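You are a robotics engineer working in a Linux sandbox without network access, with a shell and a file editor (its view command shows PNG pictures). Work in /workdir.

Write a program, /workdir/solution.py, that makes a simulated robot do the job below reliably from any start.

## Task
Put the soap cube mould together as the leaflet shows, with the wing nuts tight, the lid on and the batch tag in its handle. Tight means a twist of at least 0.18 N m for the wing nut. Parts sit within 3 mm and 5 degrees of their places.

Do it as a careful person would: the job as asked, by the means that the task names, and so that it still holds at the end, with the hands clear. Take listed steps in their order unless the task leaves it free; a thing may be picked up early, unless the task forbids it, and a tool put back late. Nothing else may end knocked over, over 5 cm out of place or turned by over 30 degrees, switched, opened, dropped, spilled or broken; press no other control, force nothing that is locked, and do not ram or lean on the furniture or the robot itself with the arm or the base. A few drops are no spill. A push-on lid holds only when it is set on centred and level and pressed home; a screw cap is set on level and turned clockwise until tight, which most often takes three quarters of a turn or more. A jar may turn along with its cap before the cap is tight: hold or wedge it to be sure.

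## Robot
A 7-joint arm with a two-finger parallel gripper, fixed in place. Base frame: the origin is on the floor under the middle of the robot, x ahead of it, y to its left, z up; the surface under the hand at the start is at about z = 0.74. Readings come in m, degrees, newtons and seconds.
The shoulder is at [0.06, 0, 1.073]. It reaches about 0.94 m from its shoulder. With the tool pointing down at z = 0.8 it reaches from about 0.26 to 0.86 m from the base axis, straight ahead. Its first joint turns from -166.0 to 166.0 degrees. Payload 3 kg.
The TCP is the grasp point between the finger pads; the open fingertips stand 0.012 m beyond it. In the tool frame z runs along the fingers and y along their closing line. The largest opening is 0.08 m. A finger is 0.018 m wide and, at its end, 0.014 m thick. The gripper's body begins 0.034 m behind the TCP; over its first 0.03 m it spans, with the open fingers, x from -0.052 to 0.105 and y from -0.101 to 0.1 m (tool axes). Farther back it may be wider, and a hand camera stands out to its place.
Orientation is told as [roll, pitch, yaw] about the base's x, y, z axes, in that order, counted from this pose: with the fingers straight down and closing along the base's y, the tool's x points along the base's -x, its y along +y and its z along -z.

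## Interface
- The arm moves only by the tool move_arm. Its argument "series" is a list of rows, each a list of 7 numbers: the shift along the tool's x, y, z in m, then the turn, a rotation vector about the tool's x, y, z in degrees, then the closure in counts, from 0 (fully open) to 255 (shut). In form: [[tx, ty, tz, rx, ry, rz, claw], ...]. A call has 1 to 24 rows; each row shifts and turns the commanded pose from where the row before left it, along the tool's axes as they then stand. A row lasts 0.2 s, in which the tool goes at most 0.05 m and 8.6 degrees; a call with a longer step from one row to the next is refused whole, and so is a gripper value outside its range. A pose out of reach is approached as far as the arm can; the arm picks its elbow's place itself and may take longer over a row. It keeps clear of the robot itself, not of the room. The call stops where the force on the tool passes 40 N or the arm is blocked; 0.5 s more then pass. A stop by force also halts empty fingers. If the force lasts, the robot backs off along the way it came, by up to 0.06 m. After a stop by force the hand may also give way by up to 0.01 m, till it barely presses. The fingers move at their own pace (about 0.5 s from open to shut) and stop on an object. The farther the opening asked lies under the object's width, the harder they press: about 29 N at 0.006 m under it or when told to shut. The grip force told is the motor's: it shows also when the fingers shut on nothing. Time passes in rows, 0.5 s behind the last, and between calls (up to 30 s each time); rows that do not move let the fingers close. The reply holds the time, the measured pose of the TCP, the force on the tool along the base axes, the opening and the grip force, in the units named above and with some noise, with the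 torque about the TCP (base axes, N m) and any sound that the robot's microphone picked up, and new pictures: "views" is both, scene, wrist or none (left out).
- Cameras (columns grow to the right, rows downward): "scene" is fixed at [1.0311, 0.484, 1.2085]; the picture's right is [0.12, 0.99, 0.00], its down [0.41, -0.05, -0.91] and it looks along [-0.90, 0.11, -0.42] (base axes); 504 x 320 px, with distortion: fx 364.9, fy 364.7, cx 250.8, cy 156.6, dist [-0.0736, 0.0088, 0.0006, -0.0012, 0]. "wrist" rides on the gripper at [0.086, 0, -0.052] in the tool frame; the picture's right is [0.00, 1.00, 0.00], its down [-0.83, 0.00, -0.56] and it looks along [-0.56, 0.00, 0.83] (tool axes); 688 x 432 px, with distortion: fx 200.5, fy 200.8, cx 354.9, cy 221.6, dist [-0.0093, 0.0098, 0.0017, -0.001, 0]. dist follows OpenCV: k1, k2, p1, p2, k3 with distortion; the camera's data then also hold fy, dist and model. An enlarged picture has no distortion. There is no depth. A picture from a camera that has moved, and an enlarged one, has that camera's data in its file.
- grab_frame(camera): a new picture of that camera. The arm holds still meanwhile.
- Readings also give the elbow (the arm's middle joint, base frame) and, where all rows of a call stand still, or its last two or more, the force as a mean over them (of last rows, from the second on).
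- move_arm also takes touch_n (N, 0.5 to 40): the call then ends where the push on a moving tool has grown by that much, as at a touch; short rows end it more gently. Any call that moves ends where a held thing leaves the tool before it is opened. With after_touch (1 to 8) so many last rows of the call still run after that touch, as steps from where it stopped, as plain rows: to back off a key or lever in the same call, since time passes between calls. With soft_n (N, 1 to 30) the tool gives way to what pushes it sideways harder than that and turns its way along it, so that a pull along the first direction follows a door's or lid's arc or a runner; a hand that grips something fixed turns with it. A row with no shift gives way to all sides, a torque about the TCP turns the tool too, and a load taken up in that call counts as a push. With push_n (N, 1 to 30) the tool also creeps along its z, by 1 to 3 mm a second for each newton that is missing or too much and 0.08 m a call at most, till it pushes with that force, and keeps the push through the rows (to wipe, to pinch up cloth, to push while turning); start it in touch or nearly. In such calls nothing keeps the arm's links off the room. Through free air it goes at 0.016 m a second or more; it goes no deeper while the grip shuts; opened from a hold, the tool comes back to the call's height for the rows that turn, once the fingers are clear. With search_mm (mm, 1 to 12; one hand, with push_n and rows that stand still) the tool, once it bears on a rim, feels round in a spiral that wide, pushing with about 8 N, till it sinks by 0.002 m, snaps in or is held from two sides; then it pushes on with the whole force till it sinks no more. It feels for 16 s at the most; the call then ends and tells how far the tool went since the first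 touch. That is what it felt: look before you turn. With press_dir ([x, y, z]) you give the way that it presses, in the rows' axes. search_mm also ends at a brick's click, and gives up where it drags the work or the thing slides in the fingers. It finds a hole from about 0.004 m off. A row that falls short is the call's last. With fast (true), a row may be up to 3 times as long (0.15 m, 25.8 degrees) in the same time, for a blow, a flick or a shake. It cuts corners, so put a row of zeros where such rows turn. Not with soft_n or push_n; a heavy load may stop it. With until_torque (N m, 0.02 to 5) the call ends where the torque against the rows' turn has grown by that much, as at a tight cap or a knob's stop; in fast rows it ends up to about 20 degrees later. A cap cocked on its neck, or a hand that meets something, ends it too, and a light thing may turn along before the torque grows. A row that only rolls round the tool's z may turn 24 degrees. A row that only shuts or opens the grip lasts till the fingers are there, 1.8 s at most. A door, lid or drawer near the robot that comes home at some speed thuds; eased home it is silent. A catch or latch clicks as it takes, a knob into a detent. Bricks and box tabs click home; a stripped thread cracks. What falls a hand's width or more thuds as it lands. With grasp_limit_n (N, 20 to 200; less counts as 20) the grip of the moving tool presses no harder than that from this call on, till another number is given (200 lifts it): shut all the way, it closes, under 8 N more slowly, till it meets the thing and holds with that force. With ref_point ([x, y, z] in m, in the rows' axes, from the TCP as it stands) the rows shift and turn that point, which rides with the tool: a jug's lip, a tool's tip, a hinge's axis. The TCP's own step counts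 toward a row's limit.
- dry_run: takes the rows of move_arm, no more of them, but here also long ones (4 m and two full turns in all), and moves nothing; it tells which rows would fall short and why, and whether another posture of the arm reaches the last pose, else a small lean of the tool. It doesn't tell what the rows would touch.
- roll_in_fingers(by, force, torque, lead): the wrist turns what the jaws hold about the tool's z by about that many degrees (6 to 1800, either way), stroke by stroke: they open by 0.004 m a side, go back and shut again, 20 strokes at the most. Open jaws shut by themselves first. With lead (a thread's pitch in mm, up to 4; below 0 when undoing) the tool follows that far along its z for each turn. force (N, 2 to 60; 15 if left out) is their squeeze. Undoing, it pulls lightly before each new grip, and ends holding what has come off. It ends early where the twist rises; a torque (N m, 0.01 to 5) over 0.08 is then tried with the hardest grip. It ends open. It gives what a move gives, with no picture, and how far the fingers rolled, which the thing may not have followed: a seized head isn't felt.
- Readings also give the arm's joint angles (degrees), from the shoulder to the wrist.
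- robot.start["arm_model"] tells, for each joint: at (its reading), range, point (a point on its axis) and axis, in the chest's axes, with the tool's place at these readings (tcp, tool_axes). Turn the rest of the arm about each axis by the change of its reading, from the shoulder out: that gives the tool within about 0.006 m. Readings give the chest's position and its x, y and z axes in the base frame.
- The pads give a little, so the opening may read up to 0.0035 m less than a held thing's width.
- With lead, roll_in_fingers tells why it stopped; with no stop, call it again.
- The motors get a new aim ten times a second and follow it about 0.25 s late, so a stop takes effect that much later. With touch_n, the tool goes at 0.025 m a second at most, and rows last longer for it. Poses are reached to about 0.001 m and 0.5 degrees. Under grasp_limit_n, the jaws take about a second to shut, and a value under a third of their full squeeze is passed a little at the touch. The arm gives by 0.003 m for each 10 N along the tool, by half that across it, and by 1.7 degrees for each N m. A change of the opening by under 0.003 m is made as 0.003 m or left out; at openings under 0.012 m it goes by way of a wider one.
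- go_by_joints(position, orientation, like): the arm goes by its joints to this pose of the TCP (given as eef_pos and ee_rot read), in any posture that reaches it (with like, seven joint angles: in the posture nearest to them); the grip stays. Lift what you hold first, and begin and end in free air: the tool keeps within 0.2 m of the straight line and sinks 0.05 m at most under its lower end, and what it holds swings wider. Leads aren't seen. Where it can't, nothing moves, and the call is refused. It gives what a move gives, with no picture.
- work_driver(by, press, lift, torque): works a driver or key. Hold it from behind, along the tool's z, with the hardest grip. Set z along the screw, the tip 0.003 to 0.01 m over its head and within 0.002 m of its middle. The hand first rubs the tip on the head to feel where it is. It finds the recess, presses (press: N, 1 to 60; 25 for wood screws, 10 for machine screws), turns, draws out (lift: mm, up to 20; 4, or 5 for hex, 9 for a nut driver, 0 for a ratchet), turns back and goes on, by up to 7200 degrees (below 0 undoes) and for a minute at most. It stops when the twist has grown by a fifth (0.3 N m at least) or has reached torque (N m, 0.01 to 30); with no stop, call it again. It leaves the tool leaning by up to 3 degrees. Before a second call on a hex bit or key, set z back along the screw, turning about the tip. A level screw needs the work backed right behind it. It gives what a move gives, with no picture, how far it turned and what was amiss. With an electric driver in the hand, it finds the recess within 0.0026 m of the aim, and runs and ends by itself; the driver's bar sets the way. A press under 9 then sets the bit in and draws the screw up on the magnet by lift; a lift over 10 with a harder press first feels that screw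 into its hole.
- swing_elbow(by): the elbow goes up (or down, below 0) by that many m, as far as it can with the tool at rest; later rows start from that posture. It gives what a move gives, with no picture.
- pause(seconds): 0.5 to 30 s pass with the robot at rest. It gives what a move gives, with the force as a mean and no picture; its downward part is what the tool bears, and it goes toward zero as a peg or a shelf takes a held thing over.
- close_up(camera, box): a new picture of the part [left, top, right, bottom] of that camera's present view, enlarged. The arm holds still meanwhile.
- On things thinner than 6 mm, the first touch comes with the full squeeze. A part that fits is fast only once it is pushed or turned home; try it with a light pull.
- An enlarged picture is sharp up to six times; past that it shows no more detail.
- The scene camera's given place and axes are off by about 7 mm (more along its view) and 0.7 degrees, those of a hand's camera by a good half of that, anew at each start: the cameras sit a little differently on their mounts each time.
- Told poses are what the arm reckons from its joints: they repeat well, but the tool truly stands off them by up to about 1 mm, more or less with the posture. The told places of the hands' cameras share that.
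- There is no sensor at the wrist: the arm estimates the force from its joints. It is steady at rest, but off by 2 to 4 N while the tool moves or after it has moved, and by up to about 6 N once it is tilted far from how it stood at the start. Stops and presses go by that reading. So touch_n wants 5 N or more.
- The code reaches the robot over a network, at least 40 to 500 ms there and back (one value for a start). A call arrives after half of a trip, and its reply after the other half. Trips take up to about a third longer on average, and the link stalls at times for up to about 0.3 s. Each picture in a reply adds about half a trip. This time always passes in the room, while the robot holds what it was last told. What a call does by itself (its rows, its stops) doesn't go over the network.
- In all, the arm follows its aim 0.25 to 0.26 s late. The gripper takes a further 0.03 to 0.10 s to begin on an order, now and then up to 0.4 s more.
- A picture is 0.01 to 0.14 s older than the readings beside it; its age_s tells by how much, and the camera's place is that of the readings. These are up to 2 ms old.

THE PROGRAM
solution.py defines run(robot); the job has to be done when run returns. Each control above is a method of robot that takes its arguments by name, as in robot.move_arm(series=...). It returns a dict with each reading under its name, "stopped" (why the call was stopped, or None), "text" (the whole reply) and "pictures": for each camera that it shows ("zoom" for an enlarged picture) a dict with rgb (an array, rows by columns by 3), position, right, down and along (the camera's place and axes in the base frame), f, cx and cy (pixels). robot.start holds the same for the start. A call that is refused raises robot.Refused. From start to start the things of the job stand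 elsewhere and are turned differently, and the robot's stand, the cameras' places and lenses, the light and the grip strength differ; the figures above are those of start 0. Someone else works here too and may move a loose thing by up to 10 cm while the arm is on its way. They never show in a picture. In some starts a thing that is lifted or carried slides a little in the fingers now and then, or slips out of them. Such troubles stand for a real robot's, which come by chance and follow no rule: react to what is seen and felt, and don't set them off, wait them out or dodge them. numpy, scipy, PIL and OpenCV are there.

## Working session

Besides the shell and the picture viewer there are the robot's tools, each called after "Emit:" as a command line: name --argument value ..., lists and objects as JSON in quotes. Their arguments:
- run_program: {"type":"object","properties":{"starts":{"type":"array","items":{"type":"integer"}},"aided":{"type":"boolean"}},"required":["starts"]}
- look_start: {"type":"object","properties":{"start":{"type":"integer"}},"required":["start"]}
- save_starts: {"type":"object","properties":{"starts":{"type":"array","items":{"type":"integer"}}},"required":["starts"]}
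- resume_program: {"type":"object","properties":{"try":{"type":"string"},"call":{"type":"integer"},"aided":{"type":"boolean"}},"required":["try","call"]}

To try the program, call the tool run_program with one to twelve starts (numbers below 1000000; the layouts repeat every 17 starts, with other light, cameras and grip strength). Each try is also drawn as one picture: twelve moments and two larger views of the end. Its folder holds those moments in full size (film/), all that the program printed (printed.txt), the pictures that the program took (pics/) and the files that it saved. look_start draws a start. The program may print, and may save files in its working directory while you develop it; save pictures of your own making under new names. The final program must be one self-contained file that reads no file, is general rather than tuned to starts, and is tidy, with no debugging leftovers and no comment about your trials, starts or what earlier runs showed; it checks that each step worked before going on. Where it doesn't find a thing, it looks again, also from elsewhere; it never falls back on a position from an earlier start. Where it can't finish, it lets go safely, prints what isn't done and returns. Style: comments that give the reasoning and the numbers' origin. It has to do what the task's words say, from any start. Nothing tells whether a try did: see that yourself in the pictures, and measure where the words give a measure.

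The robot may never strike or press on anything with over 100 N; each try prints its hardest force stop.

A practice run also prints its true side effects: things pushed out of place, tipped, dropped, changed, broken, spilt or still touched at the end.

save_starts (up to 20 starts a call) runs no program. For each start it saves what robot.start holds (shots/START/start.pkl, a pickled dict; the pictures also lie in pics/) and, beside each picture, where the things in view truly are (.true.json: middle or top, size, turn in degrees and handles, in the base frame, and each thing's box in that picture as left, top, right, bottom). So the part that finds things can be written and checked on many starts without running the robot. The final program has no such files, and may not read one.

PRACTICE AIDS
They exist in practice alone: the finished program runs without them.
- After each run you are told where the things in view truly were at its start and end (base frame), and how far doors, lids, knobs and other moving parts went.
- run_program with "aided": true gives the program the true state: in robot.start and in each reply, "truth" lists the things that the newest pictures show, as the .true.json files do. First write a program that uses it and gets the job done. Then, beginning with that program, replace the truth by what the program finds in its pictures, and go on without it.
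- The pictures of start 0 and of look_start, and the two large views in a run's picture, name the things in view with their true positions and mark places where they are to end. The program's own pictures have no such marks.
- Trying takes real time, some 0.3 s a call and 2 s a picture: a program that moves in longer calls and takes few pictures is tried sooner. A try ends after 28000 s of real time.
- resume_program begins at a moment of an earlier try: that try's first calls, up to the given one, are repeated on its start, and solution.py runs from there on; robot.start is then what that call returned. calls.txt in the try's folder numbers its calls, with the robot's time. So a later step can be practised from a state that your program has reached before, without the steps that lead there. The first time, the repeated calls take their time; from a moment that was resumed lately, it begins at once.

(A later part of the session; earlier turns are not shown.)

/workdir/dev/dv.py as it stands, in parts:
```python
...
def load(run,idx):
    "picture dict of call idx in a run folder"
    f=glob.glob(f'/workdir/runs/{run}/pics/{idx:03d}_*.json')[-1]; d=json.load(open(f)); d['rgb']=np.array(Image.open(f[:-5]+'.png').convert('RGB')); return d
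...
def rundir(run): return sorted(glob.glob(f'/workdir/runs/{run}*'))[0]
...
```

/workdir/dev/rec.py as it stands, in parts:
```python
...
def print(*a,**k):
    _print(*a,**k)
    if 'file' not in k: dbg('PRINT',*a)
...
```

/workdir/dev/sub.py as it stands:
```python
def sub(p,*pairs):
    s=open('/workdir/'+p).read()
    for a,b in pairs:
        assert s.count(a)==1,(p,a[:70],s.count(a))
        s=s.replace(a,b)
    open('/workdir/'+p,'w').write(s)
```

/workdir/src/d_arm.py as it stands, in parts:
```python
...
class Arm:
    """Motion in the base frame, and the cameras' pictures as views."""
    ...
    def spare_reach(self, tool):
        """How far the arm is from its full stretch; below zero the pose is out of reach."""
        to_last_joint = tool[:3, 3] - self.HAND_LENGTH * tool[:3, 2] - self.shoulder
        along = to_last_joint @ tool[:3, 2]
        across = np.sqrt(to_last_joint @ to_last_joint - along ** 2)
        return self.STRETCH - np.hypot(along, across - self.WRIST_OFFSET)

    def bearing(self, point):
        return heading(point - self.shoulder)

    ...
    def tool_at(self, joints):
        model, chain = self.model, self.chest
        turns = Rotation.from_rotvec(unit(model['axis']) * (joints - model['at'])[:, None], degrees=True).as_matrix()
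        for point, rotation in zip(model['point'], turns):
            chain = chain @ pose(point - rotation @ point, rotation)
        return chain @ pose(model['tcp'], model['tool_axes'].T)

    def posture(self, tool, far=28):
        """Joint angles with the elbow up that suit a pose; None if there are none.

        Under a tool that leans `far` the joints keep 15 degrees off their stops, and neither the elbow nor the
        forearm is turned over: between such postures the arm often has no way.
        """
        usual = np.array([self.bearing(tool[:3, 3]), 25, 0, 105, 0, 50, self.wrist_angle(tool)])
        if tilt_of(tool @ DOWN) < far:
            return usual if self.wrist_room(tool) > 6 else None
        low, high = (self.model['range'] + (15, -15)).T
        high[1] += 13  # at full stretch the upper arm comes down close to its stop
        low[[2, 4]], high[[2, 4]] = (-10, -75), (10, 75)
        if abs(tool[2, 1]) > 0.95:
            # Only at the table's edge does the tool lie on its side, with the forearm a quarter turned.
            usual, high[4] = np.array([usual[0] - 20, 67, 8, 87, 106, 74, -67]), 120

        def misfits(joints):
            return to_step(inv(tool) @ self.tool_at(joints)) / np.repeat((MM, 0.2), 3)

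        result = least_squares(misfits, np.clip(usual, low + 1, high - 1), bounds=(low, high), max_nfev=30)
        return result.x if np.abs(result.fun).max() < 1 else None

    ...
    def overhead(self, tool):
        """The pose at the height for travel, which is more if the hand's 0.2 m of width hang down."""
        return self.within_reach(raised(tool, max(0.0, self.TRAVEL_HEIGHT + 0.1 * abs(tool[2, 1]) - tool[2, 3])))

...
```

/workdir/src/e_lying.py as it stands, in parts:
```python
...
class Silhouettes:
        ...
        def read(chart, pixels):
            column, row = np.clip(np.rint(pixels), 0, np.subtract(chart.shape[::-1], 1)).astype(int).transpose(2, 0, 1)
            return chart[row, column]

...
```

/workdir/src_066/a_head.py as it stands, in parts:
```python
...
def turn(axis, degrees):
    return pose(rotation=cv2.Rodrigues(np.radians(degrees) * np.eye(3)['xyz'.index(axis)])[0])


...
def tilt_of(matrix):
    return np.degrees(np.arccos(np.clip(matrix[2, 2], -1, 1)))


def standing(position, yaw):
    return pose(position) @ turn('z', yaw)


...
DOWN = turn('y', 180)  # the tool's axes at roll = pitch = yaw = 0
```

```bash
cd /workdir && cat src/h_build.py; cat dev/t87.py; cat dev/t86.py
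```

```text
# ------------------------------------------------------------------------- parts that drop into place

class Builder:
    """Takes the parts that drop into their seats, and puts them there."""
    TOUCH = 10       # N; the force reading wanders by up to 4 N in a move
    HOME = 2.2 * MM  # the task allows 3 mm, and the height of a part's end is measured to about 0.8 mm
    # A part that catches is lifted a little and let down again, off by these (mm, mm, degrees). The arm
    # meets a pose to about 0.5 mm, which is about the play; along a thin plate the cameras can be 1.5 mm off.
    NUDGES = np.concatenate([size * np.array((
        (0, 0, 0), (0, 0, 0), (0, 0, 0), (0, 1, 0), (0, -1, 0), (1, 0, 0), (-1, 0, 0), (0, 0, 0.6), (0, 0, -0.6),
        (1, 1, 0), (-1, -1, 0), (1, -1, 0), (-1, 1, 0))) for size in ((0.7, 0.7, 0.7), (1.6, 1, 1))])
    # On the studs' ledge a part has 1.1 mm of play, twice that under it. Slid to and fro (mm along it, across it
    # and down, at 3 N a mm) it finds the way; the grip's give takes up half of such a stroke.
    ZIGZAG = ((0, 0, -1), (0, 2.5, -2), (0, -2.5, -2.5), (1.5, 2.5, -3), (1.5, -2.5, -3.5), (-1.5, 2.5, -4),
              (-1.5, -2.5, -4.5), (0, 0, -5))

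    def __init__(self, arm, bench):
        self.arm, self.bench = arm, bench
        self.doubted = set()  # the kinds of part that seemed shifted, and have been searched for since

    def put_in(self, seat, again):
        """On a second try the seat is looked at first: the part may have slipped out of the fingers over it."""
        arm, bench = self.arm, self.bench
        part = None
        if again:
            at_seat = max((bench.base @ seat.place @ way @ DOWN for way in BOTH_WAYS), key=arm.wrist_room)
            arm.travel(arm.overhead(at_seat))
            part = self.take_home(seat, bench.see_in_seat(seat))
            if part is None:
                bench.survey()
        part = part or self.take_home(seat, self.fetch(seat))
        if part is None:
            raise Trouble(f'the {seat.shape.name} has not stayed in its seat')
        foot = standing((*part.place[:2, 3], seat.place[2, 3]), yaw_of(part.place))
        bench.built.append(Part(seat.shape, foot, seat.place))

    def take_home(self, seat, seen):
        """Grips a part that is seen to hang in its guides, and takes it the rest of the way.

        Returns it once it is home; None if there is none to be had there.
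        """
        arm, bench = self.arm, self.bench
        for _ in range(4):
            if seen is None or seat.height_of(seen.place) < self.HOME:
                return seen
            part = Part(seat.shape, bench.base @ seen.place, fallen=True)
            target = bench.base @ bench.target(seat)
            planned = plan(arm, part, HOLDS[seat.shape], target, BOTH_WAYS[:1], 0, bench.obstacles())
            if not planned:
                return None
            grasp, way = planned
            dbg('===== again', seat.shape.name, 'grasp', round(grasp.along * 1e3), grasp.pitch, grasp.roll, grasp.height * 1e3)
            self.close_on(part, grasp)
            if not arm.holds(grasp.width):
                arm.release()
                return None
            seen = self.insert(seat, way, *bench.see_in_hand(seat.shape, inv(grasp.tool)))
        raise Trouble(f'the {seat.shape.name} hangs in its guides')

    def fetch(self, seat):
        """Takes a part from the table to its seat. Returns what is seen in the seat afterwards."""
        bench = self.bench
        if seat.shape is LONG_WALL:
            self.make_room()
        # The fingers that reach past a bar's foot come to stand on the short wall, so it may be let go 7 mm early.
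        target = raised(bench.base @ bench.target(seat), 0.007 if seat.shape is BAR else 0)

        def effort(part):
            """The upper of two goes first, then a fallen one, then one that needn't turn round, then the nearest."""
            swing = min(abs(wrap(yaw_of(target @ way) - yaw_of(part.place))) for way in seat.ways)
            on_top = any(other.stands_over(part.middle(), 0) and other.middle()[2] < part.middle()[2] for other in like)
            return not on_top, not part.fallen, swing > 120, distance(part.place, target)

        like = [part for part in bench.loose if part.shape is seat.shape]
        if not like:
            raise Trouble(f'no {seat.shape.name} was found')
        part = min(like, key=effort)
        bench.loose.remove(part)
        hold, moves = HOLDS[seat.shape], 0
        while not (planned := plan(self.arm, part, hold, target, seat.ways, seat.entry, bench.obstacles())):
            moves += 1
            if moves > 4:
                raise Trouble(f'no grasp on the {seat.shape.name} serves at its seat')
            part = self.rearrange(part)
        grasp, way = planned
        dbg('=====', seat.shape.name, 'grasp', round(grasp.along * 1e3), grasp.pitch, grasp.roll, grasp.height * 1e3, 'yaw', round(tool_yaw(grasp.at(part))), 'way', yaw_of(way), 'fallen' * part.fallen, 't', self.arm.reply['t'])
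        self.take(part, grasp)
        over_seat = raised(bench.target(seat), seat.entry + 0.02) @ way
        return self.insert(seat, way, *bench.bring(seat.shape, inv(grasp.tool), over_seat))

    def make_room(self):
        """Beside a standing wall the hand can't get down to a bar, so such a bar is first laid across the other one."""
        arm, bench = self.arm, self.bench
        walls = [Part(seat.shape, bench.base @ seat.place) for seat in WALLS_AND_DIVIDERS if seat.shape is LONG_WALL]
        bars = [part for part in bench.loose if part.shape is BAR]
        shut_in = [bar for bar in bars if not any(grasps_on(arm, bar, HOLDS[BAR], walls))]
        if len(shut_in) != 1 or len(bars) != 2:
            return
        bar, lower = shut_in[0], next(part for part in bars if part not in shut_in)
        # 7 mm off the middle, it is still well balanced, and the fingers pass the lower bar nearer to its own middle.
        target = lower.place @ shift(z=BAR_HEIGHT * MM) @ turn('z', 90) @ shift(0.007)
        bench.loose.remove(bar)
        planned = not lower.fallen and plan(arm, bar, HOLDS[BAR], target, BOTH_WAYS, 0, bench.obstacles())
        if not planned:
            bench.loose.append(self.rearrange(bar))
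            return
        grasp, way = planned
        dbg('===== make room', round(grasp.along * 1e3), grasp.pitch, grasp.roll, grasp.height * 1e3)
        self.take(bar, grasp)
        tool = target @ way @ grasp.tool
        arm.travel(raised(tool, 0.015))
        arm.check_load(BAR)
        arm.move(raised(tool, -2 * MM), speed=0.025, touch_n=6)
        arm.release()
        bench.loose.append(Part(BAR, target @ way))

    def plan_lay_out(self, part):
        """How to take a part as it lies to the free end of the table.

        Lying on a face, it can only be pinched by its edges. It is left with its top over the table's edge, where
        the fingers get at both faces. A wall, bar or lid that is the right way up is set on its foot. Any other
        is let go leaning by 30 degrees, so that it falls on a face.
        Returns the part as a box, the grasp, the tool's pose for setting it down, and whether it is then slid out.
        """
        bench, shape = self.bench, part.shape
        for quarter, box, hold in boxes_of(part):
            on_face = quarter[2, 1] == 1 and shape is not BAR
            stays = on_face or quarter[2, 2] == 1 and shape not in RACKS
            yard = bench.table.place @ shift(max(0.07, box.shape.size[0] / 2 + 0.008), 0.035 if on_face else 0.09)
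            if shape is LONG_WALL:
                # There are only 0.23 m between mat and counter, so it lies askew, with one end off the table.
                yard = bench.table.place @ standing((0.086, 0.006 if on_face else 0.025, 0), 7)
            # The plan leaves 12 mm under the part, which may slide or swivel in the fingers.
            target = yard @ shift(z=0.012) @ (turn('z', 180) if stays else turn('x', -30))
            ways = BOTH_WAYS[:1] if on_face else BOTH_WAYS
            if planned := plan(self.arm, box, hold, target, ways, 0.03, bench.obstacles()):
                grasp, way = planned
                dbg('===== lay out', shape.name, 'on face', on_face, 'stays', stays, 'grasp', round(grasp.along * 1e3), grasp.pitch, grasp.roll, grasp.height * 1e3, 'yaw', round(tool_yaw(grasp.at(box))))
                return box, grasp, target @ way @ grasp.tool, on_face and shape is not LONG_WALL
        return None

    def lay_out(self, box, grasp, setting, slide_out):
        arm, bench = self.arm, self.bench
        self.take(box, grasp, by_edges=grasp.flat)
        arm.travel(raised(setting, 0.03), setting)
        arm.move(raised(setting, -0.018), speed=0.012, touch_n=6)
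        dbg('  set down', mmdeg(to_step(inv(setting) @ arm.tool)), arm.force, arm.opening * 1e3)
        arm.move(raised(arm.aim, MM))  # or the fingertips would scrape the table as they open
        arm.release()
        if slide_out:
            # Now that it lies flat, it is pinched afresh and slid out till its middle is 5 mm from the edge.
            arm.move(raised(setting, -0.019), speed=0.006, touch_n=5)
            arm.move(raised(arm.aim, 0.5 * MM))
            arm.grip(grasp.opening, gently=True)
            dbg('  pinched', arm.opening * 1e3, arm.force, arm.tool[2, 3] * 1e3)
            arm.move(shift(*-0.03 * bench.table.place[:3, 1]) @ arm.aim, speed=0.03, rest=1)
            arm.release()
        arm.move(arm.aim @ shift(z=-0.03), speed=0.05)
        return (setting @ inv(grasp.tool))[:3, 3]

    def plan_drag(self, part):
        """The shortest slide that leaves a part level with room for a grasp, and the tool's pose on its top."""
        arm, bench, obstacles = self.arm, self.bench, self.bench.obstacles()
        _, box, hold = next(boxes_of(part))
        plain_hold = hold._replace(highers=hold.highers[-1:], rolls=(0,))
        dip = min(part.gap_to(obstacles), 0) - 2 * MM  # as measured, it may dip into what it lies on
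        top = [apply(box.place, box.shape.size * (along, 0, 1)) for along in (0, 0.2, -0.2, 0.4, -0.4)]
        presses = [standing(point, yaw) @ turn('y', lean) @ shift(-np.sign(lean) * FINGER_SIDE, 0, FINGER_END) @ DOWN
                   for point, lean, yaw in itertools.product(top, (0, 12, -12, 24, -24, 36, -36), range(0, 360, 15))]
        presses = [tool for tool in presses if hand_clear(tool, 0, obstacles, MM) and arm.reaches(tool)]
        ways = [turn('z', yaw_of(box.place) + way)[:3, 0] for way in range(0, 360, 15)]
        safe_inset = min(0.05, bench.inset(part.middle()) - 0.004)

        @functools.lru_cache(None)
        def lying(way, steps):
            return levelled(box.moved(0.004 * steps * ways[way]), bench.grounds(), obstacles)

        @functools.lru_cache(None)
        def passes(way, steps):
            slide = 0.004 * steps * ways[way]
            return not steps or (passes(way, steps - 1) and bench.inset(part.middle() + slide) > safe_inset
                                 and (part.moved(slide).gap_to(obstacles) > dip or lying(way, steps) is not None))

        def serves(way, steps):
            return (passes(way, steps) and lying(way, steps) is not None and is_borne(lying(way, steps), obstacles)
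                    and any(grasps_on(arm, lying(way, steps), plain_hold, obstacles)))

        for least, way in itertools.product(range(3, 48, 2), range(len(ways))) if presses else ():
            if serves(way, least):
                # It goes up to 12 mm farther than it has to.
                steps = next(steps for steps in range(least + 3, 0, -1) if serves(way, steps))
                slides = np.outer(np.linspace(0.004, 0.004 * steps, 5), ways[way])
                for tool in presses:
                    path = [shift(*slide) @ tool for slide in slides]
                    if all(hand_clear(each, 0, obstacles, MM) for each in path) and arm.reaches(path[-1]):
                        dbg('===== drag', part.shape.name, 'by', slides[-1] * 1e3, 'lean', tilt_of(tool @ DOWN), 'yaw', tool_yaw(tool), 'at', apply(inv(box.place), tool[:3, 3]) * 1e3)
                        return tool, slides[-1]
        return None

    def drag(self, tool, slide):
        """Slides a part along under the shut fingers, whose rubber holds it better than the ground does."""
        arm = self.arm
        arm.travel(arm.within_reach(raised(tool, 0.07)), tool)
        arm.jaws(0)
        arm.move(raised(tool, -0.005), speed=0.015, touch_n=6)
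        dbg('  on top', mmdeg(to_step(inv(tool) @ arm.tool)), arm.force)
        arm.move(*[arm.aim] * 5, shift(*slide) @ arm.aim, speed=0.04, push_n=7)  # the push takes a second to build up
        dbg('  dragged', (arm.tool[:3, 3] - tool[:3, 3]) * 1e3, arm.force)
        arm.aim = arm.tool
        arm.move(arm.within_reach(arm.aim @ shift(z=-0.04)), touch_n=self.TOUCH)

    def rearrange(self, part):
        """Moves a part that no grasp takes to its seat as it lies. Returns it as it is found afterwards."""
        if planned := self.plan_lay_out(part):
            spot = self.lay_out(*planned)
        elif planned := self.plan_drag(part):
            self.drag(*planned)
            spot = part.middle() + planned[1]
        else:
            raise Trouble(f'the hand finds no room at the {part.shape.name}')
        self.bench.left_at = [spot]
        found, support = self.bench.measure(part.shape, spot)
        if support < 0.6:
            raise Trouble(f'the {part.shape.name} is not where it was moved to')
        return found

    def look_again(self, part, grasp):
        """A last look, from over everything and beside the part: seen edge on, a plate doesn't show where it ends."""
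        arm, tool = self.arm, grasp.at(part)
        above = raised(tool, self.bench.mat[2, 3] + 0.13 - tool[2, 3])
        lookouts = (shift(*side * part.place[:3, 1]) @ above for side in (-0.05, 0.05))
        arm.travel(arm.within_reach(min(lookouts, key=lambda each: abs(arm.spare_reach(each) - arm.EASY_SPARE))), tool)
        arm.jaws(0.05)
        fit = fit_standing(part, [arm.look(part.corners())], self.bench.around())
        dbg('  part ', mmdeg(fit.freedoms[0].step), fit.support, fit.cross_support, len(fit.weights))
        shifted = fit.cross_support < 0.66 and part.shape not in self.doubted
        if shifted or fit.support < 0.6 or abs(wrap(yaw_of(fit.place) - yaw_of(part.place))) > 90:
            self.doubted.add(part.shape)
            raise Trouble(f'the {part.shape.name} is not where it was')
        part.place = upright(fit.place)

    def close_on(self, part, grasp, by_edges=False):
        """Grips a part. For a pinch by its edges the fingers go on by up to 4.5 mm, till they meet the ground."""
        arm, tool = self.arm, grasp.at(part)
        before = arm.within_reach(tool @ shift(z=-0.025))
        if part.fallen:
            arm.travel(arm.overhead(before), tool)
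        # A part that is to lean with the hand has its top off the middle between the jaws until they shut.
        arm.jaws(grasp.opening + (0 if grasp.flat or part.fallen else 0.08 * np.sin(np.radians(abs(grasp.roll)))))
        above = arm.within_reach(raised(before, 0.045))
        # The room round a fallen part is less well known, so there the whole way down ends at a touch.
        stopped = arm.move(above, before, **({'touch_n': 1.5 * self.TOUCH} if part.fallen else {}))
        if stopped or arm.move(tool, speed=0.025, touch_n=self.TOUCH, rest=1) and distance(arm.tool, tool) > 2 * MM:
            self.bench.note_snag(tool, grasp.opening)
            raise Trouble(f'the fingers met something beside the {part.shape.name}')
        if by_edges:
            arm.move(arm.within_reach(tool @ shift(z=4.5 * MM)), speed=0.006, touch_n=5)
            dbg('  at ground', mmdeg(to_step(inv(tool) @ arm.tool)), arm.force)
        arm.grip(grasp.opening, gently=by_edges)

    def take(self, part, grasp, by_edges=False):
        """Grips a part and lifts it clear."""
        arm = self.arm
        if not part.fallen:
            self.look_again(part, grasp)
        self.close_on(part, grasp, by_edges)
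        on_way_up = (part.moved((0, 0, z)) for z in np.arange(0.015, 0.06, 0.004))
        if part.fallen and any(lifted.gap_to(self.bench.mould()) < -2 * MM for lifted in on_way_up):
            # It lies partly under a bar, and is first drawn out.
            outward = turn('z', heading(part.middle() - self.bench.base[:3, 3]))[:3, 0]
            arm.move(arm.within_reach(shift(*0.04 * outward) @ raised(arm.aim, 0.003)), touch_n=self.TOUCH)
        # A plate comes out of its rack the way that it leans.
        tool = grasp.at(part)
        held = tool @ inv(grasp.tool)
        up = (held if part.shape in RACKS and tilt_of(held) < 20 else np.eye(4))[:3, 2]
        arm.move(arm.within_reach(shift(*0.025 * up) @ arm.aim), speed=0.04)
        dbg('  lifted', arm.opening * 1e3, arm.force, arm.torque)
        if not arm.holds(grasp.width, 3 * MM if by_edges else 0):
            raise Trouble(f'the fingers missed the {part.shape.name}')
        if abs(tool[2, 1]) > 0.5:
            # The hand is turned upright before it goes over anything.
            arm.rise()
            arm.travel(arm.within_reach(tool_pose(arm.aim[:3, 3], tool_yaw(tool))))

    def insert(self, seat, way, base, in_hand):
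        """Lowers the held part into its seat and lets go. Returns what is seen in the seat then.

        A part that catches at one end swivels between the pads under less force than the arm can feel.
        So it first goes slowly a little way into its guides, and goes on once both ends are seen to be in.
        """
        arm, bench = self.arm, self.bench

        def lowest():
            """How low the part can go, if fingers that reach past its foot are to keep off what it will stand on."""
            return 1.2 * MM - apply(inv(in_hand), FINGER_CORNERS)[:, 2].min()

        def tool_over(height, nudge):
            off = standing((nudge[0] * MM, nudge[1] * MM, max(height, lowest())), nudge[2])
            return base @ bench.target(seat) @ off @ way @ inv(in_hand)

        def higher_end():
            return seat.height_of(inv(base) @ arm.tool @ in_hand)

        for nudge in self.NUDGES:
            height = min(higher_end(), seat.entry)
            inside = height < seat.past + 0.003
            start = min(height + 0.003, seat.past) if inside else height + 0.003
            arm.move(arm.within_reach(tool_over(start, nudge)), speed=0.06, touch_n=2 * self.TOUCH, rest=1)
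            if inside:
                # A stop takes effect 0.25 s late, so the last of the way is slow.
                if not arm.move(tool_over(0.004, nudge), speed=0.025, touch_n=self.TOUCH):
                    arm.move(tool_over(-0.003, nudge), speed=0.01, touch_n=self.TOUCH)
            elif abs(height - seat.ledge) < 0.003:
                zigzag = (tool_over(seat.ledge + z * MM, np.add(nudge, (x, y, 0))) for x, y, z in self.ZIGZAG)
                arm.move(*zigzag, speed=0.007, rest=1)
            else:
                arm.move(tool_over(seat.past, nudge), speed=0.012, touch_n=self.TOUCH)
            base, in_hand = bench.see_in_hand(seat.shape, in_hand)
            dbg('  down ', nudge, mmdeg(to_step(inv(base @ bench.target(seat) @ way) @ arm.tool @ in_hand)), arm.force, 'lowest', lowest() * 1e3)
            if higher_end() < max(lowest(), 0) + self.HOME:
                arm.release()
                arm.move(arm.within_reach(raised(arm.aim, 0.03)), arm.overhead(arm.aim), rest=1)
                return bench.see_in_seat(seat)
        arm.move(arm.within_reach(raised(arm.aim, seat.entry + 0.01 - higher_end())), speed=0.05)
        raise Trouble(f'the {seat.shape.name} would not go in')
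exec(open('/workdir/dev/dv.py').read())
import types
L=pickle.load(open(rundir('066_start155')+'/rec.pkl','rb')); arm=Arm(types.SimpleNamespace(start=L[0][2])); r=L[479][2]
tool=pose(r['eef_pos'],Rotation.from_euler('xyz',r['ee_rot'],degrees=True).as_matrix())@DOWN
print(arm.model['range'].T, mmdeg(to_step(inv(tool)@arm.tool_at(np.array(r['joint angles'])))))
ls=least_squares
def least_squares(*a,**k):
    R=ls(*a,**k); print(R.nfev,R.x,R.fun); return R
arm.posture(tool,0)
exec(open('/workdir/dev/dv.py').read())
arm,bench,L=restore2('066_start161',773); arm.surroundings=[Part(SURROUNDINGS,bench.mat)]
V=[v for v in views_of('066_start161',arm,L,795,816) if v.eye[2]>1.09]; print(len(V))
bench.ground=Ground(V,bench.mat@FIELD_MIDDLE,FIELD,bench.white,bench.around())
nut=[p for p in bench.loose if p.shape is NUT][0]; nf=NutFitter(arm,bench); print(nut.place[:3,3],yaw_of(nut.place))
for off in (0,15,-15,30,-30):
  for g in nut_grasps(Part(NUT,nut.place@turn('z',off))):
    hand=Part(draw_hand(round((g.width+.009)/MM)),g.tool); a=hand.gap_to(bench.around(nut))*1e3; h=bench.ground.headroom(apply(g.tool,HAND_BODY))*1e3
    f=Part(hand.shape,raised(g.tool,(3.5 if g.to_ground else 8.5)*MM)).gap_to(bench.fixtures)*1e3
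    if a>0 and h>1 and f>0: print(off,g.on_hub,g.pitch,round(tool_yaw(g.tool)),'around %.1f head %.1f fix %.1f'%(a,h,f),round(arm.spare_reach(arm.overhead(g.tool)),2),arm.reaches(g.tool),arm.posture(g.tool,0) is not None,nf.can_take(g,nut))
```

```bash
cd /workdir && python3 dev/t87.py; cat dev/t85.py; grep -n "class Ground" -A48 src/e_find.py; cat src/f_plan.py
```

```text
[[-164.  -99. -164.    6. -164.  -33. -209.]
 [ 164.   99.  164.  174.  164.  179.  119.]] [-0.23 -0.17 -0.31 -0.01 -0.09 -0.02]
30 [ 46.61  40.81   2.94 110.17  16.84  23.49 -66.27] [-2.95 -1.57  0.05 -1.81  6.42  0.36]
"does the strict IK accept the leaning nut poses that worked, and refuse those that didn't"
exec(open('/workdir/dev/dv.py').read())
import re,types
C=collections.Counter()
for d in sorted(glob.glob('/workdir/runs/0[56]*')):
    if not os.path.exists(d+'/rec.pkl') or not os.path.exists(d+'/dbg.txt'): continue
    L=pickle.load(open(d+'/rec.pkl','rb')); 
    try: arm=Arm(types.SimpleNamespace(start=L[0][2]))
    except Exception: continue
    nut=False
    for l in open(d+'/dbg.txt'):
        if '=====' in l: nut='== nut' in l
        if nut and re.search('at nut|set down |stopped: a row fell|found no way',l):
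            c=int(l[1:].split('|')[0]); n,k,r=L[c]
            if 'refused' in r: p,o=k['position'],k['orientation']
            elif 'eef_pos' in r: p,o=r['eef_pos'],r['ee_rot']
            else: continue
            tool=pose(p,Rotation.from_euler('xyz',o,degrees=True).as_matrix())@DOWN; t=tilt_of(tool@DOWN)
            if 7<t<28:
                ok=arm.posture(tool,0) is not None; good='fell' not in l and 'no way' not in l; C[good,ok]+=1
                if ok!=good: print(os.path.basename(d),c,'worked' if good else 'failed',np.round(p,3),np.round(o),np.round(r.get('joint angles',0)),round(arm.spare_reach(tool),3))
print(C)
142:class Ground:
143-    """What a round of views shows of the table: its heights, the bare spots of the mat, and where nuts may be."""
144-
145-    def __init__(self, views, floor, half_size, white, known):
146-        chart = LevelMap(views, floor, half_size)
147-        mat, table = (chart.likeness(tone, white, 0.07) for tone in (MAT, TABLE_TOP))
148-        ground = np.maximum(mat, table)
149-        # What isn't the colour of the ground there is taken for a rack, except along the blurred rims.
150-        off_table, off_mat = chart.outside(ground), chart.outside(mat)
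151-        covered = (ndimage.median_filter(np.where(off_mat < -0.008, mat, ground), 5) < 0.3) & (off_table < -0.008)
152-        heights = np.select([off_table > 0.003, covered, off_mat > 0.003], [-1, RACK_HEIGHT, -MAT_THICKNESS])
153-        self.chart, self.heights = chart, ndimage.maximum_filter(heights, 7)
154-        # A bare spot has 20 mm of mat all round; its room is how far the nearest higher thing is.
155-        bare, room = (ndimage.distance_transform_edt(level)[::8, ::8] * chart.PITCH
156-                      for level in (self.heights == 0, self.heights <= 0))
157-        self.bare, self.room = chart.points[::8, ::8][bare > 0.02], room[bare > 0.02]
158-        # A nut is a small grey patch with mat or table all round it, rather than part of a large thing.
159-        ring = np.array([turn('z', angle)[:3, 0] * 0.026 for angle in range(0, 360, 10)])
160-        score = ndimage.gaussian_filter(chart.likeness(STEEL, white, 0.07), 5 * MM / chart.PITCH)
161-        score *= chart.mean_over(ground, ring, 1.0) ** 2 * np.where(ndimage.grey_opening(heights, 30) > 0, 0.3, 1)
162-        self.spots = []
163-        while score.max() > 0.06:
164-            spot = chart.points[np.unravel_index(np.argmax(score), score.shape)]
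165-            hidden = any(view.hidden(spot[None], np.concatenate([view.hand, *map(Part.solids, known)]))
166-                         for view in nearest_views(views, pose(spot), 1))
167-            if not hidden and not any(part.stands_over(spot, 0.004) for part in known):
168-                self.spots.append(spot)
169-            score[np.linalg.norm(chart.points - spot, axis=-1) < 0.018] = 0
170-
171-    def headroom(self, points):
172-        """How far the points stay over the ground, at the least."""
173-        cells = np.rint(apply(inv(self.chart.corner), points)[:, 1::-1] / self.chart.PITCH).astype(int)
174-        rows, columns = np.clip(cells, 0, np.subtract(self.heights.shape, 1)).T
175-        return np.min(points[:, 2] - self.chart.corner[2, 3] - self.heights[rows, columns])
176-
177-
178-def step_across(along):
179-    """The factor that makes an edge chart give 1 for a clear edge in this direction (a complex number of px)."""
180-    return -np.conj(along ** 2) / np.abs(along ** 2 + 1e-9)
181-
182-
183-def nut_turns(pitch):
184-    """All the ways that a nut may lie, about `pitch` degrees apart."""
185-    for tilt in np.linspace(0, 180, round(180 / pitch) + 1):
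186-        for side in np.linspace(0, 360, max(1, round(360 / pitch * np.sin(np.radians(tilt)))), endpoint=False):
187-            for spin in np.arange(0, 180, pitch):
188-                yield turn('z', side) @ turn('y', tilt) @ turn('z', spin)
189-
190-


# ------------------------------------------------------------------------------- seats and grasps

BOTH_WAYS = (np.eye(4), turn('z', 180))


class Seat:
    """Where a part belongs on the base (mm, degrees), the kind of part that guides it there, and the
    height at which it meets that guide. A part without grooves may go in either way round."""

    def __init__(self, shape, position, yaw, guide, entry, either_way=False):
        self.shape, self.guide, self.entry = shape, guide, (entry - position[2]) * MM
        self.place = standing(np.array(position) * MM, yaw)
        # The studs have a ledge 12 mm under their tips. At `past` a part has passed all that can catch it.
        self.ledge = self.entry - 0.012 if shape in (LONG_WALL, BAR) else np.inf
        self.past = self.entry - (0.017 if guide is BASE else 0.008)
        self.ways = BOTH_WAYS if either_way else BOTH_WAYS[:1]
        self.ends = np.outer((-0.5, 0.5), (shape.size[0], 0, 0))

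    def height_of(self, place):
        """How far the higher end of a part at this place in the base's frame is over the seat."""
        return apply(inv(self.place) @ place, self.ends)[:, 2].max()


LID_LEVEL = LINER + DIVIDER_HEIGHT  # its ribs rest on the dividers
# The leaflet's steps. Of a pair the far one goes first. The short walls aim 0.3 mm inward, at the lead-in.
WALLS_AND_DIVIDERS = [
    *(Seat(LONG_WALL, (0, side * STUD_Y, 0), 90 - 90 * side, BASE, STUD_TOP) for side in (1, -1)),
    *(Seat(SHORT_WALL, (side * (END_GROOVE_X - 0.3), 0, 0), -90 * side, LONG_WALL, WALL_HEIGHT) for side in (1, -1)),
    *(Seat(LONG_DIVIDER, (0, y, LINER), 0, SHORT_WALL, WALL_HEIGHT, True) for y in CROSS_Y[::-1]),
    *(Seat(SHORT_DIVIDER, (x, 0, LINER), 90, LONG_WALL, WALL_HEIGHT, True) for x in CROSS_X)]
BARS = [Seat(BAR, (side * STUD_X, 0, WALL_HEIGHT), 90, BASE, STUD_TOP, True) for side in (1, -1)]
NUTS = [Seat(NUT, (i * STUD_X, j * STUD_Y, WALL_HEIGHT + BAR_HEIGHT), 0, BASE, STUD_TOP)
        for i, j in ((1, 1), (-1, -1), (-1, 1), (1, -1))]
LID_AND_TAG = [Seat(LID, (0, 0, LID_LEVEL), 0, BASE, WALL_HEIGHT + BAR_HEIGHT, True),
               Seat(TAG, (0, 0, LID_LEVEL + LID_HEIGHT - SLOT_DEPTH), 0, LID, LID_LEVEL + LID_HEIGHT, True)]

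# How a part is held (mm): the width between the pads, the TCP's height over the part's foot, how far off the middle
# the grasp may be, how much higher, by how many degrees rolled over, and how much wider the jaws come down.
Hold = collections.namedtuple('Hold', 'width height along highers rolls plays',
                              defaults=((0, 4), range(-18, 19, 2), (11,)))
# The pads lie 14 to 18 mm deep. A bar is thinner, so the fingers go past its foot where there is room.
HOLDS = {LONG_WALL: Hold(20, 45, 30), SHORT_WALL: Hold(11.7, 46, 45), LONG_DIVIDER: Hold(3, 42, 80),
         SHORT_DIVIDER: Hold(3, 42, 40), LID: Hold(19, 30, 30), TAG: Hold(2.2, 48, 20),
         BAR: Hold(35.8, 6.8, 60, (0, 3.5, 7, 8.2, 9.5, 11), (0,))}
RACK_LEAN = 12  # the slots are 5.7 mm wide and 12 mm deep


class Grasp:
    """The tool on a part: `along` it from its middle, the camera at one end or the other, pitched about
    the closing line. For more reach it may come rolled over; the part then lines up with the pads.
    For more room under the hand it may grip `higher` than is usual."""

    def __init__(self, hold, along, end, pitch, roll, higher, play):
        self.along, self.end, self.pitch, self.roll = along * MM, end, pitch, roll
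        self.width, self.height = hold.width * MM, (hold.height + higher) * MM
        self.opening = self.width + play * MM
        self.awkwardness = (along / 40) ** 2 + (pitch / 9) ** 2 + (roll / 3) ** 2 + higher + 2 * (hold.plays[0] - play)
        self.flat = hold.width > hold.height

    @property
    def tool(self):
        """The tool in the frame of the part that it holds."""
        return shift(self.along, 0, self.height) @ turn('y', self.pitch) @ turn('z', self.end) @ DOWN

    def at(self, part):
        """The tool's pose for taking the part."""
        if self.flat:
            # Rolled over, the hand goes deeper, till its upper finger is down at the part too.
            deeper = self.width / 2 * np.sin(np.radians(abs(self.roll)))
            return part.place @ turn('x', self.roll) @ shift(z=-deeper) @ self.tool
        # A plate in its rack leans with the tool, about the middle of the slot.
        lean = np.clip(self.roll, -RACK_LEAN, RACK_LEAN) if part.shape in RACKS and not part.fallen else 0
        leaning = part.place @ shift(z=4 * MM) @ turn('x', lean) @ shift(z=self.height - 4 * MM)
        return leaning @ turn('x', self.roll - lean) @ shift(z=-self.height) @ self.tool


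@functools.lru_cache
def grasps_for(hold):
    alongs = np.linspace(-1, 1, 11) * hold.along
    grid = itertools.product(alongs, (0, 180), range(-28, 29, 4), hold.rolls, hold.highers, hold.plays)
    return [Grasp(hold, *choice) for choice in grid]


def hand_clear(tool, opening, parts, margin=1.5 * MM):
    """Whether the hand keeps off these parts; the wrist too, if the hand leans enough to bring that down."""
    hand = Part(draw_hand(round(opening / MM)), tool)
    near = (part for part in parts if distance(part.place, tool) < 0.16 + part.shape.radii[2])
    return (all(hand.gap_to([part]) > margin for part in near)
            and (not 28 < tilt_of(tool @ DOWN) < 70 or Part(WRIST, tool).gap_to(parts) > 0))


def grasps_on(arm, part, hold, around):
    """The grasps on a part that the arm reaches with the hand clear of the parts around, the plainest first."""
    # With the camera at one end the last joint may be near its stop, which leaves it no room to go on.
    cramped = {end: max(0, 30 - arm.wrist_room(part.place @ turn('z', end) @ DOWN)) for end in (0, 180)}
    for grasp in sorted(grasps_for(hold), key=lambda grasp: grasp.awkwardness + cramped[grasp.end] / 5):
        tool = grasp.at(part)
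        if (arm.spare_reach(tool) > 0 and hand_clear(tool, grasp.opening, around)
                and hand_clear(tool, grasp.width, around, MM) and arm.reaches(tool)):
            yield grasp


def plan(arm, part, hold, target, ways, entry, around):
    """The plainest grasp that also serves at the target, with the way round that the part goes there; or None."""
    if part.fallen:
        hold = hold._replace(plays=(*hold.plays, 7))  # in a tight place: what arm and camera may be off, to each side
    # Of two ways round, the one with the smaller swing keeps the part's ends off the surroundings.
    ways = sorted(ways, key=lambda way: abs(wrap(yaw_of(target @ way) - yaw_of(part.place))))
    for grasp, way in ((grasp, way) for grasp in grasps_on(arm, part, hold, around) for way in ways):
        tool = target @ way @ grasp.tool
        if (arm.reaches(tool) and arm.reaches(raised(tool, entry + 5 * MM))
                and hand_clear(tool, grasp.opening, around, MM)):
            return grasp, way
    return None


# All the quarter turns of a box, except those that only swap its sides.
QUARTER_TURNS = [pose(rotation=matrix) for matrix in Rotation.create_group('O').as_matrix().round()
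                 if matrix[:, 1].sum() > 0]


def boxes_of(part):
    """The part as a plain box that stands on one of its lower faces and fits between the jaws, the most level first.

    Yields the quarter turn from the part's axes to the box's, the box, and how to hold it.
    """
    middle = part.place @ part.shape.middle
    for quarter in sorted(QUARTER_TURNS, key=lambda quarter: -(middle @ quarter)[2, 2]):
        length, width, height = np.abs(part.shape.size / MM @ quarter[:3, :3])
        if (middle @ quarter)[2, 2] < 0.5:
            return
        if part.shape is LID and np.array_equal(quarter, np.eye(4)):
            yield quarter, part, HOLDS[LID]
        elif width < 60:
            foot = middle @ quarter @ shift(z=-height / 2 * MM)
            box = Part(draw_plain(part.shape.name, (length, width, height)), foot, fallen=True)
            # The fingers are planned to end 2.3 mm over its foot, and feel their way on. Any higher over a plate's
            # edge, one may ride up on it and wedge. Rolled by 16 degrees, the other edge is at the pad's upper end.
            highers = (0,) if height < 5 else (0, 1.5, 3)
            yield quarter, box, Hold(width, max(height - 3, 14.6), max(length / 2 - 12, 0), highers, range(-16, 17, 2))


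def levelled(box, grounds, obstacles):
    """The box laid level on the lowest of these grounds to which it can sink; None if it would have to climb."""
    middle = box.middle()
    lying = (Part(box.shape, standing((*middle[:2], level), yaw_of(box.place)), fallen=True)
             for level in sorted(grounds, reverse=True) if level < middle[2] + 0.005)
    return [None, *itertools.takewhile(lambda box: box.gap_to(obstacles) > -0.7 * MM, lying)][-1]


def is_borne(box, obstacles):
    """Whether a level box has something under it at least 3 mm to each side of its middle."""
    grid = itertools.product(np.linspace(-0.5, 0.5, 45), np.linspace(-0.5, 0.5, 23), [0])
    foot = np.array(list(grid)) * box.shape.size
    borne = foot[np.min([other.gaps(apply(raised(box.place, -1.5 * MM), foot)) for other in obstacles], axis=0) < 0]
    return all(np.any(borne @ turn('z', way)[:3, 0] > 3 * MM) for way in range(0, 360, 15))
```

```bash
cd /workdir && cat > dev/t88.py <<'E'
"IK convergence on poses that are known to have a solution"
exec(open('/workdir/dev/dv.py').read())
import types,time
L=pickle.load(open(rundir('066_start155')+'/rec.pkl','rb')); arm=Arm(types.SimpleNamespace(start=L[0][2]))
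rng=np.random.default_rng(0); T=[]
low, high = (arm.model['range'] + (15, -15)).T; high[1]+=13; low[[2,4]],high[[2,4]]=(-10,-75),(10,75)
while len(T)<150:
    q=rng.uniform(low,high); q[0]=rng.uniform(20,100); t=arm.tool_at(q)
    if 0.75<t[2,3]<0.85 and 10<tilt_of(t@DOWN)<52 and 0.35<np.hypot(*t[:2,3]) and 0<arm.bearing(t[:3,3])<130: T.append(t)
N=[]
while len(N)<60:
    r,b=rng.uniform(.4,.8),rng.uniform(40,100)
    t=standing((r*np.cos(np.radians(b)),r*np.sin(np.radians(b)),.76),rng.uniform(0,360))@turn('y',rng.uniform(28,50))@turn('z',rng.choice((0,180)))@DOWN
    if arm.spare_reach(t)>0.003: N.append(t)
ls=least_squares
for name,opt in (('now',{}),('100',dict(max_nfev=100)),('dog',dict(method='dogbox')),('jac',dict(x_scale='jac')),('dogjac',dict(method='dogbox',x_scale='jac'))):
    def least_squares(*a,**k): return ls(*a,**{**k,**opt})
    t0=time.process_time(); ok=sum(arm.posture(t,0) is not None for t in T); t1=time.process_time(); n=sum(arm.posture(t,0) is not None for t in N)
    print(name,ok,len(T),'%.1f ms'%((t1-t0)/len(T)*1e3),'random',n,len(N),'%.1f ms'%((time.process_time()-t1)/len(N)*1e3))
E
python3 dev/t88.py
```

```text
now 66 150 40.1 ms random 14 60 41.7 ms
100 120 150 104.5 ms random 22 60 112.3 ms
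dog 146 150 10.2 ms random 28 60 14.4 ms
jac 57 150 42.1 ms random 9 60 42.8 ms
dogjac 146 150 9.6 ms random 28 60 13.6 ms
```

```bash
cd /workdir && cat > dev/t89.py <<'E'
exec(open('/workdir/dev/dv.py').read())
import types,time
L=pickle.load(open(rundir('066_start155')+'/rec.pkl','rb')); arm=Arm(types.SimpleNamespace(start=L[0][2]))
ls=least_squares; opt={}
def least_squares(*a,**k): return ls(*a,**{**k,**opt})
for lean in (30,45):
  for r in (.45,.55,.65,.75):
    for end in (0,180):
      s=''
      for yaw in range(-180,180,20):
        t=standing((r*np.cos(np.radians(70)),r*np.sin(np.radians(70)),.76),70+yaw)@turn('y',lean)@turn('z',end)@DOWN
        if arm.spare_reach(t)<0.003: s+='     .    '; continue
        opt={}; a=arm.posture(t); opt=dict(method='dogbox'); b=arm.posture(t); c=arm.posture(arm.overhead(t))
        s+='%10s'%(('T' if a is not None else '')+('%d/%d'%(b[4],b[5]) if b is not None else '-')+('^' if c is not None else ' '))
      print(lean,r,end,s)
E
python3 dev/t89.py
```

```text
30 0.45 0         -         -         -         -^   T75/26^    55/33^    36/39^   T21/45^   T12/50^    T3/53^    -5/52^  T-14/49^  T-24/43^  T-40/37^  T-60/32^        -^        -^        -^
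30 0.45 180         -         -         -^        -^    75/26^   T55/33^    36/39^   T21/45^   T12/50^    T3/53^   T-5/52^   -21/51         -         -         -         -         -^        -^
30 0.55 0         -^        -         -         -^    69/36^    42/38^   T26/46^   T18/55^   T10/61^    T2/64^   T-5/63^  T-13/59^  T-21/52^  T-32/43^   -50/35^  T-74/31^        -^        -^
30 0.55 180         -^        -^        -^        -^    69/36^   T42/38^   T26/46^   T18/55^   T10/61^    T2/64^    -5/63^  T-22/61         -         -         -         -         -^        -^
30 0.65 0    21/-15^  -22/-13         -     63/24^    47/35^    32/46^    22/57^    15/68^     9/76^     1/79^    -5/78^   -12/72^   -19/63^  T-25/51^  T-39/40^  T-57/31^   -74/21^        -^
30 0.65 180    11/-15^  -22/-13^        -^    73/31^   T47/35^    32/46^    22/57^    15/68^     9/76^     1/79^    -5/78^        -         -         -         -         -^        -^        -^
30 0.75 0     -1/-2^        -         -     41/29^    33/43^    23/59^    19/76^     .         .         .         .         .         .       -20/66^   -28/50^   -39/36^  T-57/26^   -54/10^
30 0.75 180     -1/-2^    T45/4^   T58/19^    47/31^    33/43^    23/59^    19/76^     .         .         .         .         .         .            -         -^  T-38/35^  T-53/24^  T-54/10^
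45 0.45 0         -         -         -         -         -^   T56/47^   T38/55^   T23/63^   T13/69^    T3/73^   T-6/72^  T-15/68^  T-26/61^  T-42/53^  T-62/45^        -^        -         - 
45 0.45 180         -         -         -         -         -^   T56/47^   T38/55^   T23/63^   T13/69^    T3/73^   T-6/72^  T-15/68         -         -         -         -         -         - 
45 0.55 0         -         -         -         -^    70/42^   T49/52^   T33/63^    21/73^   T12/82^    T2/86^   T-6/85^   -15/79^   -25/69^  T-40/59^  T-56/47^        -^        -         - 
45 0.55 180         -         -         -         -^   T70/42^   T49/52^   T33/63^    21/73^    12/82^     2/86^    -6/85^  T-23/81         -         -         -         -         -         - 
45 0.65 0         -         -         -         -^    59/44^    44/59^    28/73^    19/89^   12/103^     .         .       -16/96^   -23/81^  T-35/66^  T-50/51^  T-70/38^        -^        - 
45 0.65 180         -         -         -         -^   T59/44^   T44/59^    28/73^    19/89^   12/103^     .         .            -         -         -         -         -         -         - 
45 0.75 0         -^        -         -     74/39^   T52/52^   T37/71^     .         .         .         .         .         .         .       -30/82^   -45/60^  T-58/41^        -^        -^
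45 0.75 180         -^        -^        -^    69/35^   T49/51^    37/71^     .         .         .         .         .         .         .            -         -         -         -^        -^
```

```bash
cd /workdir && python3 - <<'E'
exec(open('/workdir/dev/sub.py').read())
sub('src/d_arm.py',("""        result = least_squares(misfits, np.clip(usual, low + 1, high - 1), bounds=(low, high), max_nfev=30)
""","""        start = np.clip(usual, low + 1, high - 1)
        result = least_squares(misfits, start, bounds=(low, high), method='dogbox', max_nfev=30)
"""))
E
head -20 dev/dv.py; python3 dev/t85.py | cut -c1-170 | tail -60
```

```text
import sys,pickle,glob,json,time,os
for f in sorted(glob.glob('/workdir/src/*.py')): exec(compile(open(f).read(),f,'exec'))
from PIL import Image, ImageDraw
np.set_printoptions(precision=2,suppress=True,linewidth=170)
MT=pose((.086,-.0016,-.0518),Rotation.from_matrix(np.array([[0,1,0],[-.827,0,-.5622],[-.5622,0,.827]]).T).as_matrix())
def overlay(view,things,others=(),scale=2,crop=False,hand=False,gain=1.):
    im=cv2.resize(np.clip(view.rgb*gain,0,255).astype(np.uint8),None,fx=scale,fy=scale,interpolation=cv2.INTER_CUBIC)
    if hand and len(view.hand):
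        u,v=np.meshgrid(np.arange(0,view.extent[0],4),np.arange(0,view.extent[1],4)); uv=np.c_[u.ravel(),v.ravel()]
        P=apply(view.camera,np.c_[(uv-view.centre)/view.focal,np.ones(len(uv))])
        for q in uv[view.hidden(P,view.hand)]: cv2.circle(im,tuple(int(a) for a in (q+.5)*scale),1,(255,0,255),-1)
    e=Edges(view,things,others,.001) if things else None
    if e is not None and len(e.points):
        g,w=e.match(np.zeros(len(e.points)),np.hypot(1,.4*MM/e.pixel_size))
        for p,n,ww in zip(e.pixels,e.normals,w):
            t=np.array([n[1],-n[0]])*2.5/scale; a=((p-t+.5)*scale-.5)*16; b=((p+t+.5)*scale-.5)*16
            cv2.line(im,tuple(int(x) for x in a),tuple(int(x) for x in b),(0,255,0) if ww>.5 else (255,255,0) if ww>.15 else (255,0,0),1,cv2.LINE_AA,4)
        if crop:
            lo=np.maximum((e.pixels.min(0)-15)*scale,0).astype(int); hi=((e.pixels.max(0)+15)*scale).astype(int); im=im[lo[1]:hi[1],lo[0]:hi[0]]
    return im
051_start88 853 worked [0.33 0.46 0.77] [  0. -25.  62.] [ 53.  34.   9. 140.  10. -19. -14.] 0.319
051_start90 629 worked [0.44 0.37 0.76] [  0. -25.  78.] [  8.  40.  38. 136.  36. -11. -80.] 0.313
051_start90 773 worked [0.01 0.41 0.76] [  0. -20. 121.] [  91.   24.   11.  139.  131.    3. -151.] 0.423
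051_start93 1022 worked [-0.05  0.51  0.77] [  0. -25.  -8.] [  51.   60.   61.  116.  -79.   77. -195.] 0.234
054_start102 737 worked [0.3  0.41 0.76] [  0. -25.  95.] [  60.   28.    4.  134.  108.   12. -138.] 0.361
054_start105 797 worked [0.33 0.46 0.77] [ -0. -25.  91.] [ 25.  38.  36. 137.  31. -11. -72.] 0.313
054_start107 631 worked [0.44 0.37 0.76] [  0. -25.  78.] [  7.  41.  40. 134.  49. -12. -92.] 0.313
054_start107 777 worked [0.01 0.4  0.76] [  0. -25. 118.] [  94.   23.    6.  141.  142.    9. -160.] 0.43
054_start99 461 worked [-0.03  0.54  0.77] [  0. -12.  -5.] [118.  34. -16. 123.  -6.  28. 114.] 0.235
057_start110 700 worked [0.24 0.5  0.77] [  0. -25. 114.] [  36.   37.   36.  134.   48.   -2. -100.] 0.309
057_start112 797 worked [0.42 0.47 0.76] [  0. -25.  85.] [ 29.  42.  26. 124.  35.  -3. -74.] 0.252
057_start118 679 worked [0.37 0.46 0.76] [ -0. -20.  84.] [ 57.  34.   5. 125.  68.   5. -90.] 0.284
057_start119 704 worked [0.3  0.41 0.76] [ -0. -25.  96.] [  61.   29.    4.  134.  108.   12. -139.] 0.36
063_start122 850 worked [0.33 0.47 0.76] [  0. -20.  94.] [ 55.  32.  10. 129.  68.   5. -98.] 0.3
063_start124 636 worked [0.44 0.37 0.76] [ -0. -25.  78.] [  8.  41.  38. 136.  35. -11. -79.] 0.312
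063_start124 781 worked [0.01 0.42 0.76] [ -0. -25.  88.] [-59. -32. 156. 158. -11. -33.  26.] 0.417
063_start124 831 worked [0.01 0.42 0.78] [  0. -25.  88.] [-55. -29. 152. 159. -14. -31.  29.] 0.425
063_start124 912 worked [-0.08  0.46  0.77] [ -0. -25. 103.] [118.  30. -11. 149.  -7. -24.  13.] 0.369
063_start126 723 worked [0.3  0.47 0.76] [ -0. -20.  93.] [ 52.  34.  18. 130.  71.  -1. -99.] 0.31
063_start127 665 worked [0.24 0.59 0.77] [  0. -25.  98.] [ 57.  40.  21. 121.  44.  -3. -72.] 0.243
063_start129 737 worked [0.42 0.47 0.76] [  0. -25.  83.] [ 30.  42.  26. 123.  40.  -4. -77.] 0.253
064_start135 877 worked [0.06 0.48 0.76] [  0. -25.  82.] [123.  38. -38. 146. -36. -29.  50.] 0.37
064_start135 1020 worked [0.35 0.46 0.76] [ -0. -25.  96.] [ 24.  39.  35. 133.  36.  -5. -84.] 0.297
064_start136 692 worked [0.3  0.41 0.76] [  0. -25.  95.] [  62.   29.    2.  134.  108.   12. -138.] 0.36
064_start139 836 worked [0.33 0.47 0.76] [ -0. -25.  61.] [ 58.  34.   2. 139.   2. -19.  -4.] 0.316
064_start141 642 worked [0.44 0.37 0.76] [  0. -25.  78.] [  8.  41.  38. 135.  38. -11. -82.] 0.31
064_start141 787 worked [-0.    0.42  0.76] [ -0. -25.  89.] [-59. -32. 160. 157.  -7. -32.  23.] 0.414
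064_start141 840 worked [-0.    0.42  0.76] [ -0. -25.  89.] [-60. -31. 161. 157.  -5. -31.  22.] 0.414
064_start141 895 worked [-0.    0.42  0.79] [  0. -25.  87.] [-54. -26. 154. 160.  -8. -27.  26.] 0.427
065_start144 1002 worked [-0.12  0.56  0.76] [  0. -15.  20.] [114.  38.  -4. 115. -25.  30. 113.] 0.204
065_start146 739 worked [0.42 0.47 0.76] [  0. -25.  84.] [ 29.  42.  26. 124.  34.  -3. -73.] 0.252
065_start152 755 worked [0.35 0.46 0.77] [  0. -25.  97.] [ 23.  39.  35. 133.  34.  -4. -83.] 0.295
065_start152 924 worked [0.36 0.46 0.76] [  0. -20.  83.] [ 60.  34.   4. 126.  73.   5. -92.] 0.293
065_start153 1064 worked [0.3  0.41 0.76] [  0. -25.  96.] [  62.   29.    2.  134.  108.   12. -138.] 0.359
066_start155 853 worked [0.04 0.51 0.76] [  0. -25.  81.] [  62.   34.   23.  128. -118.   13.  112.] 0.339
066_start156 802 worked [0.33 0.46 0.76] [  0. -25.  93.] [ 25.  39.  36. 136.  33.  -9. -76.] 0.309
066_start158 702 worked [0.44 0.37 0.76] [  0. -25.  78.] [   8.   42.   41.  132.   57.  -11. -100.] 0.311
066_start163 776 worked [0.42 0.47 0.76] [ -0. -25.  84.] [ 29.  42.  26. 124.  37.  -4. -75.] 0.252
Counter({(True, True): 96, (True, False): 38, (False, False): 14})
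```

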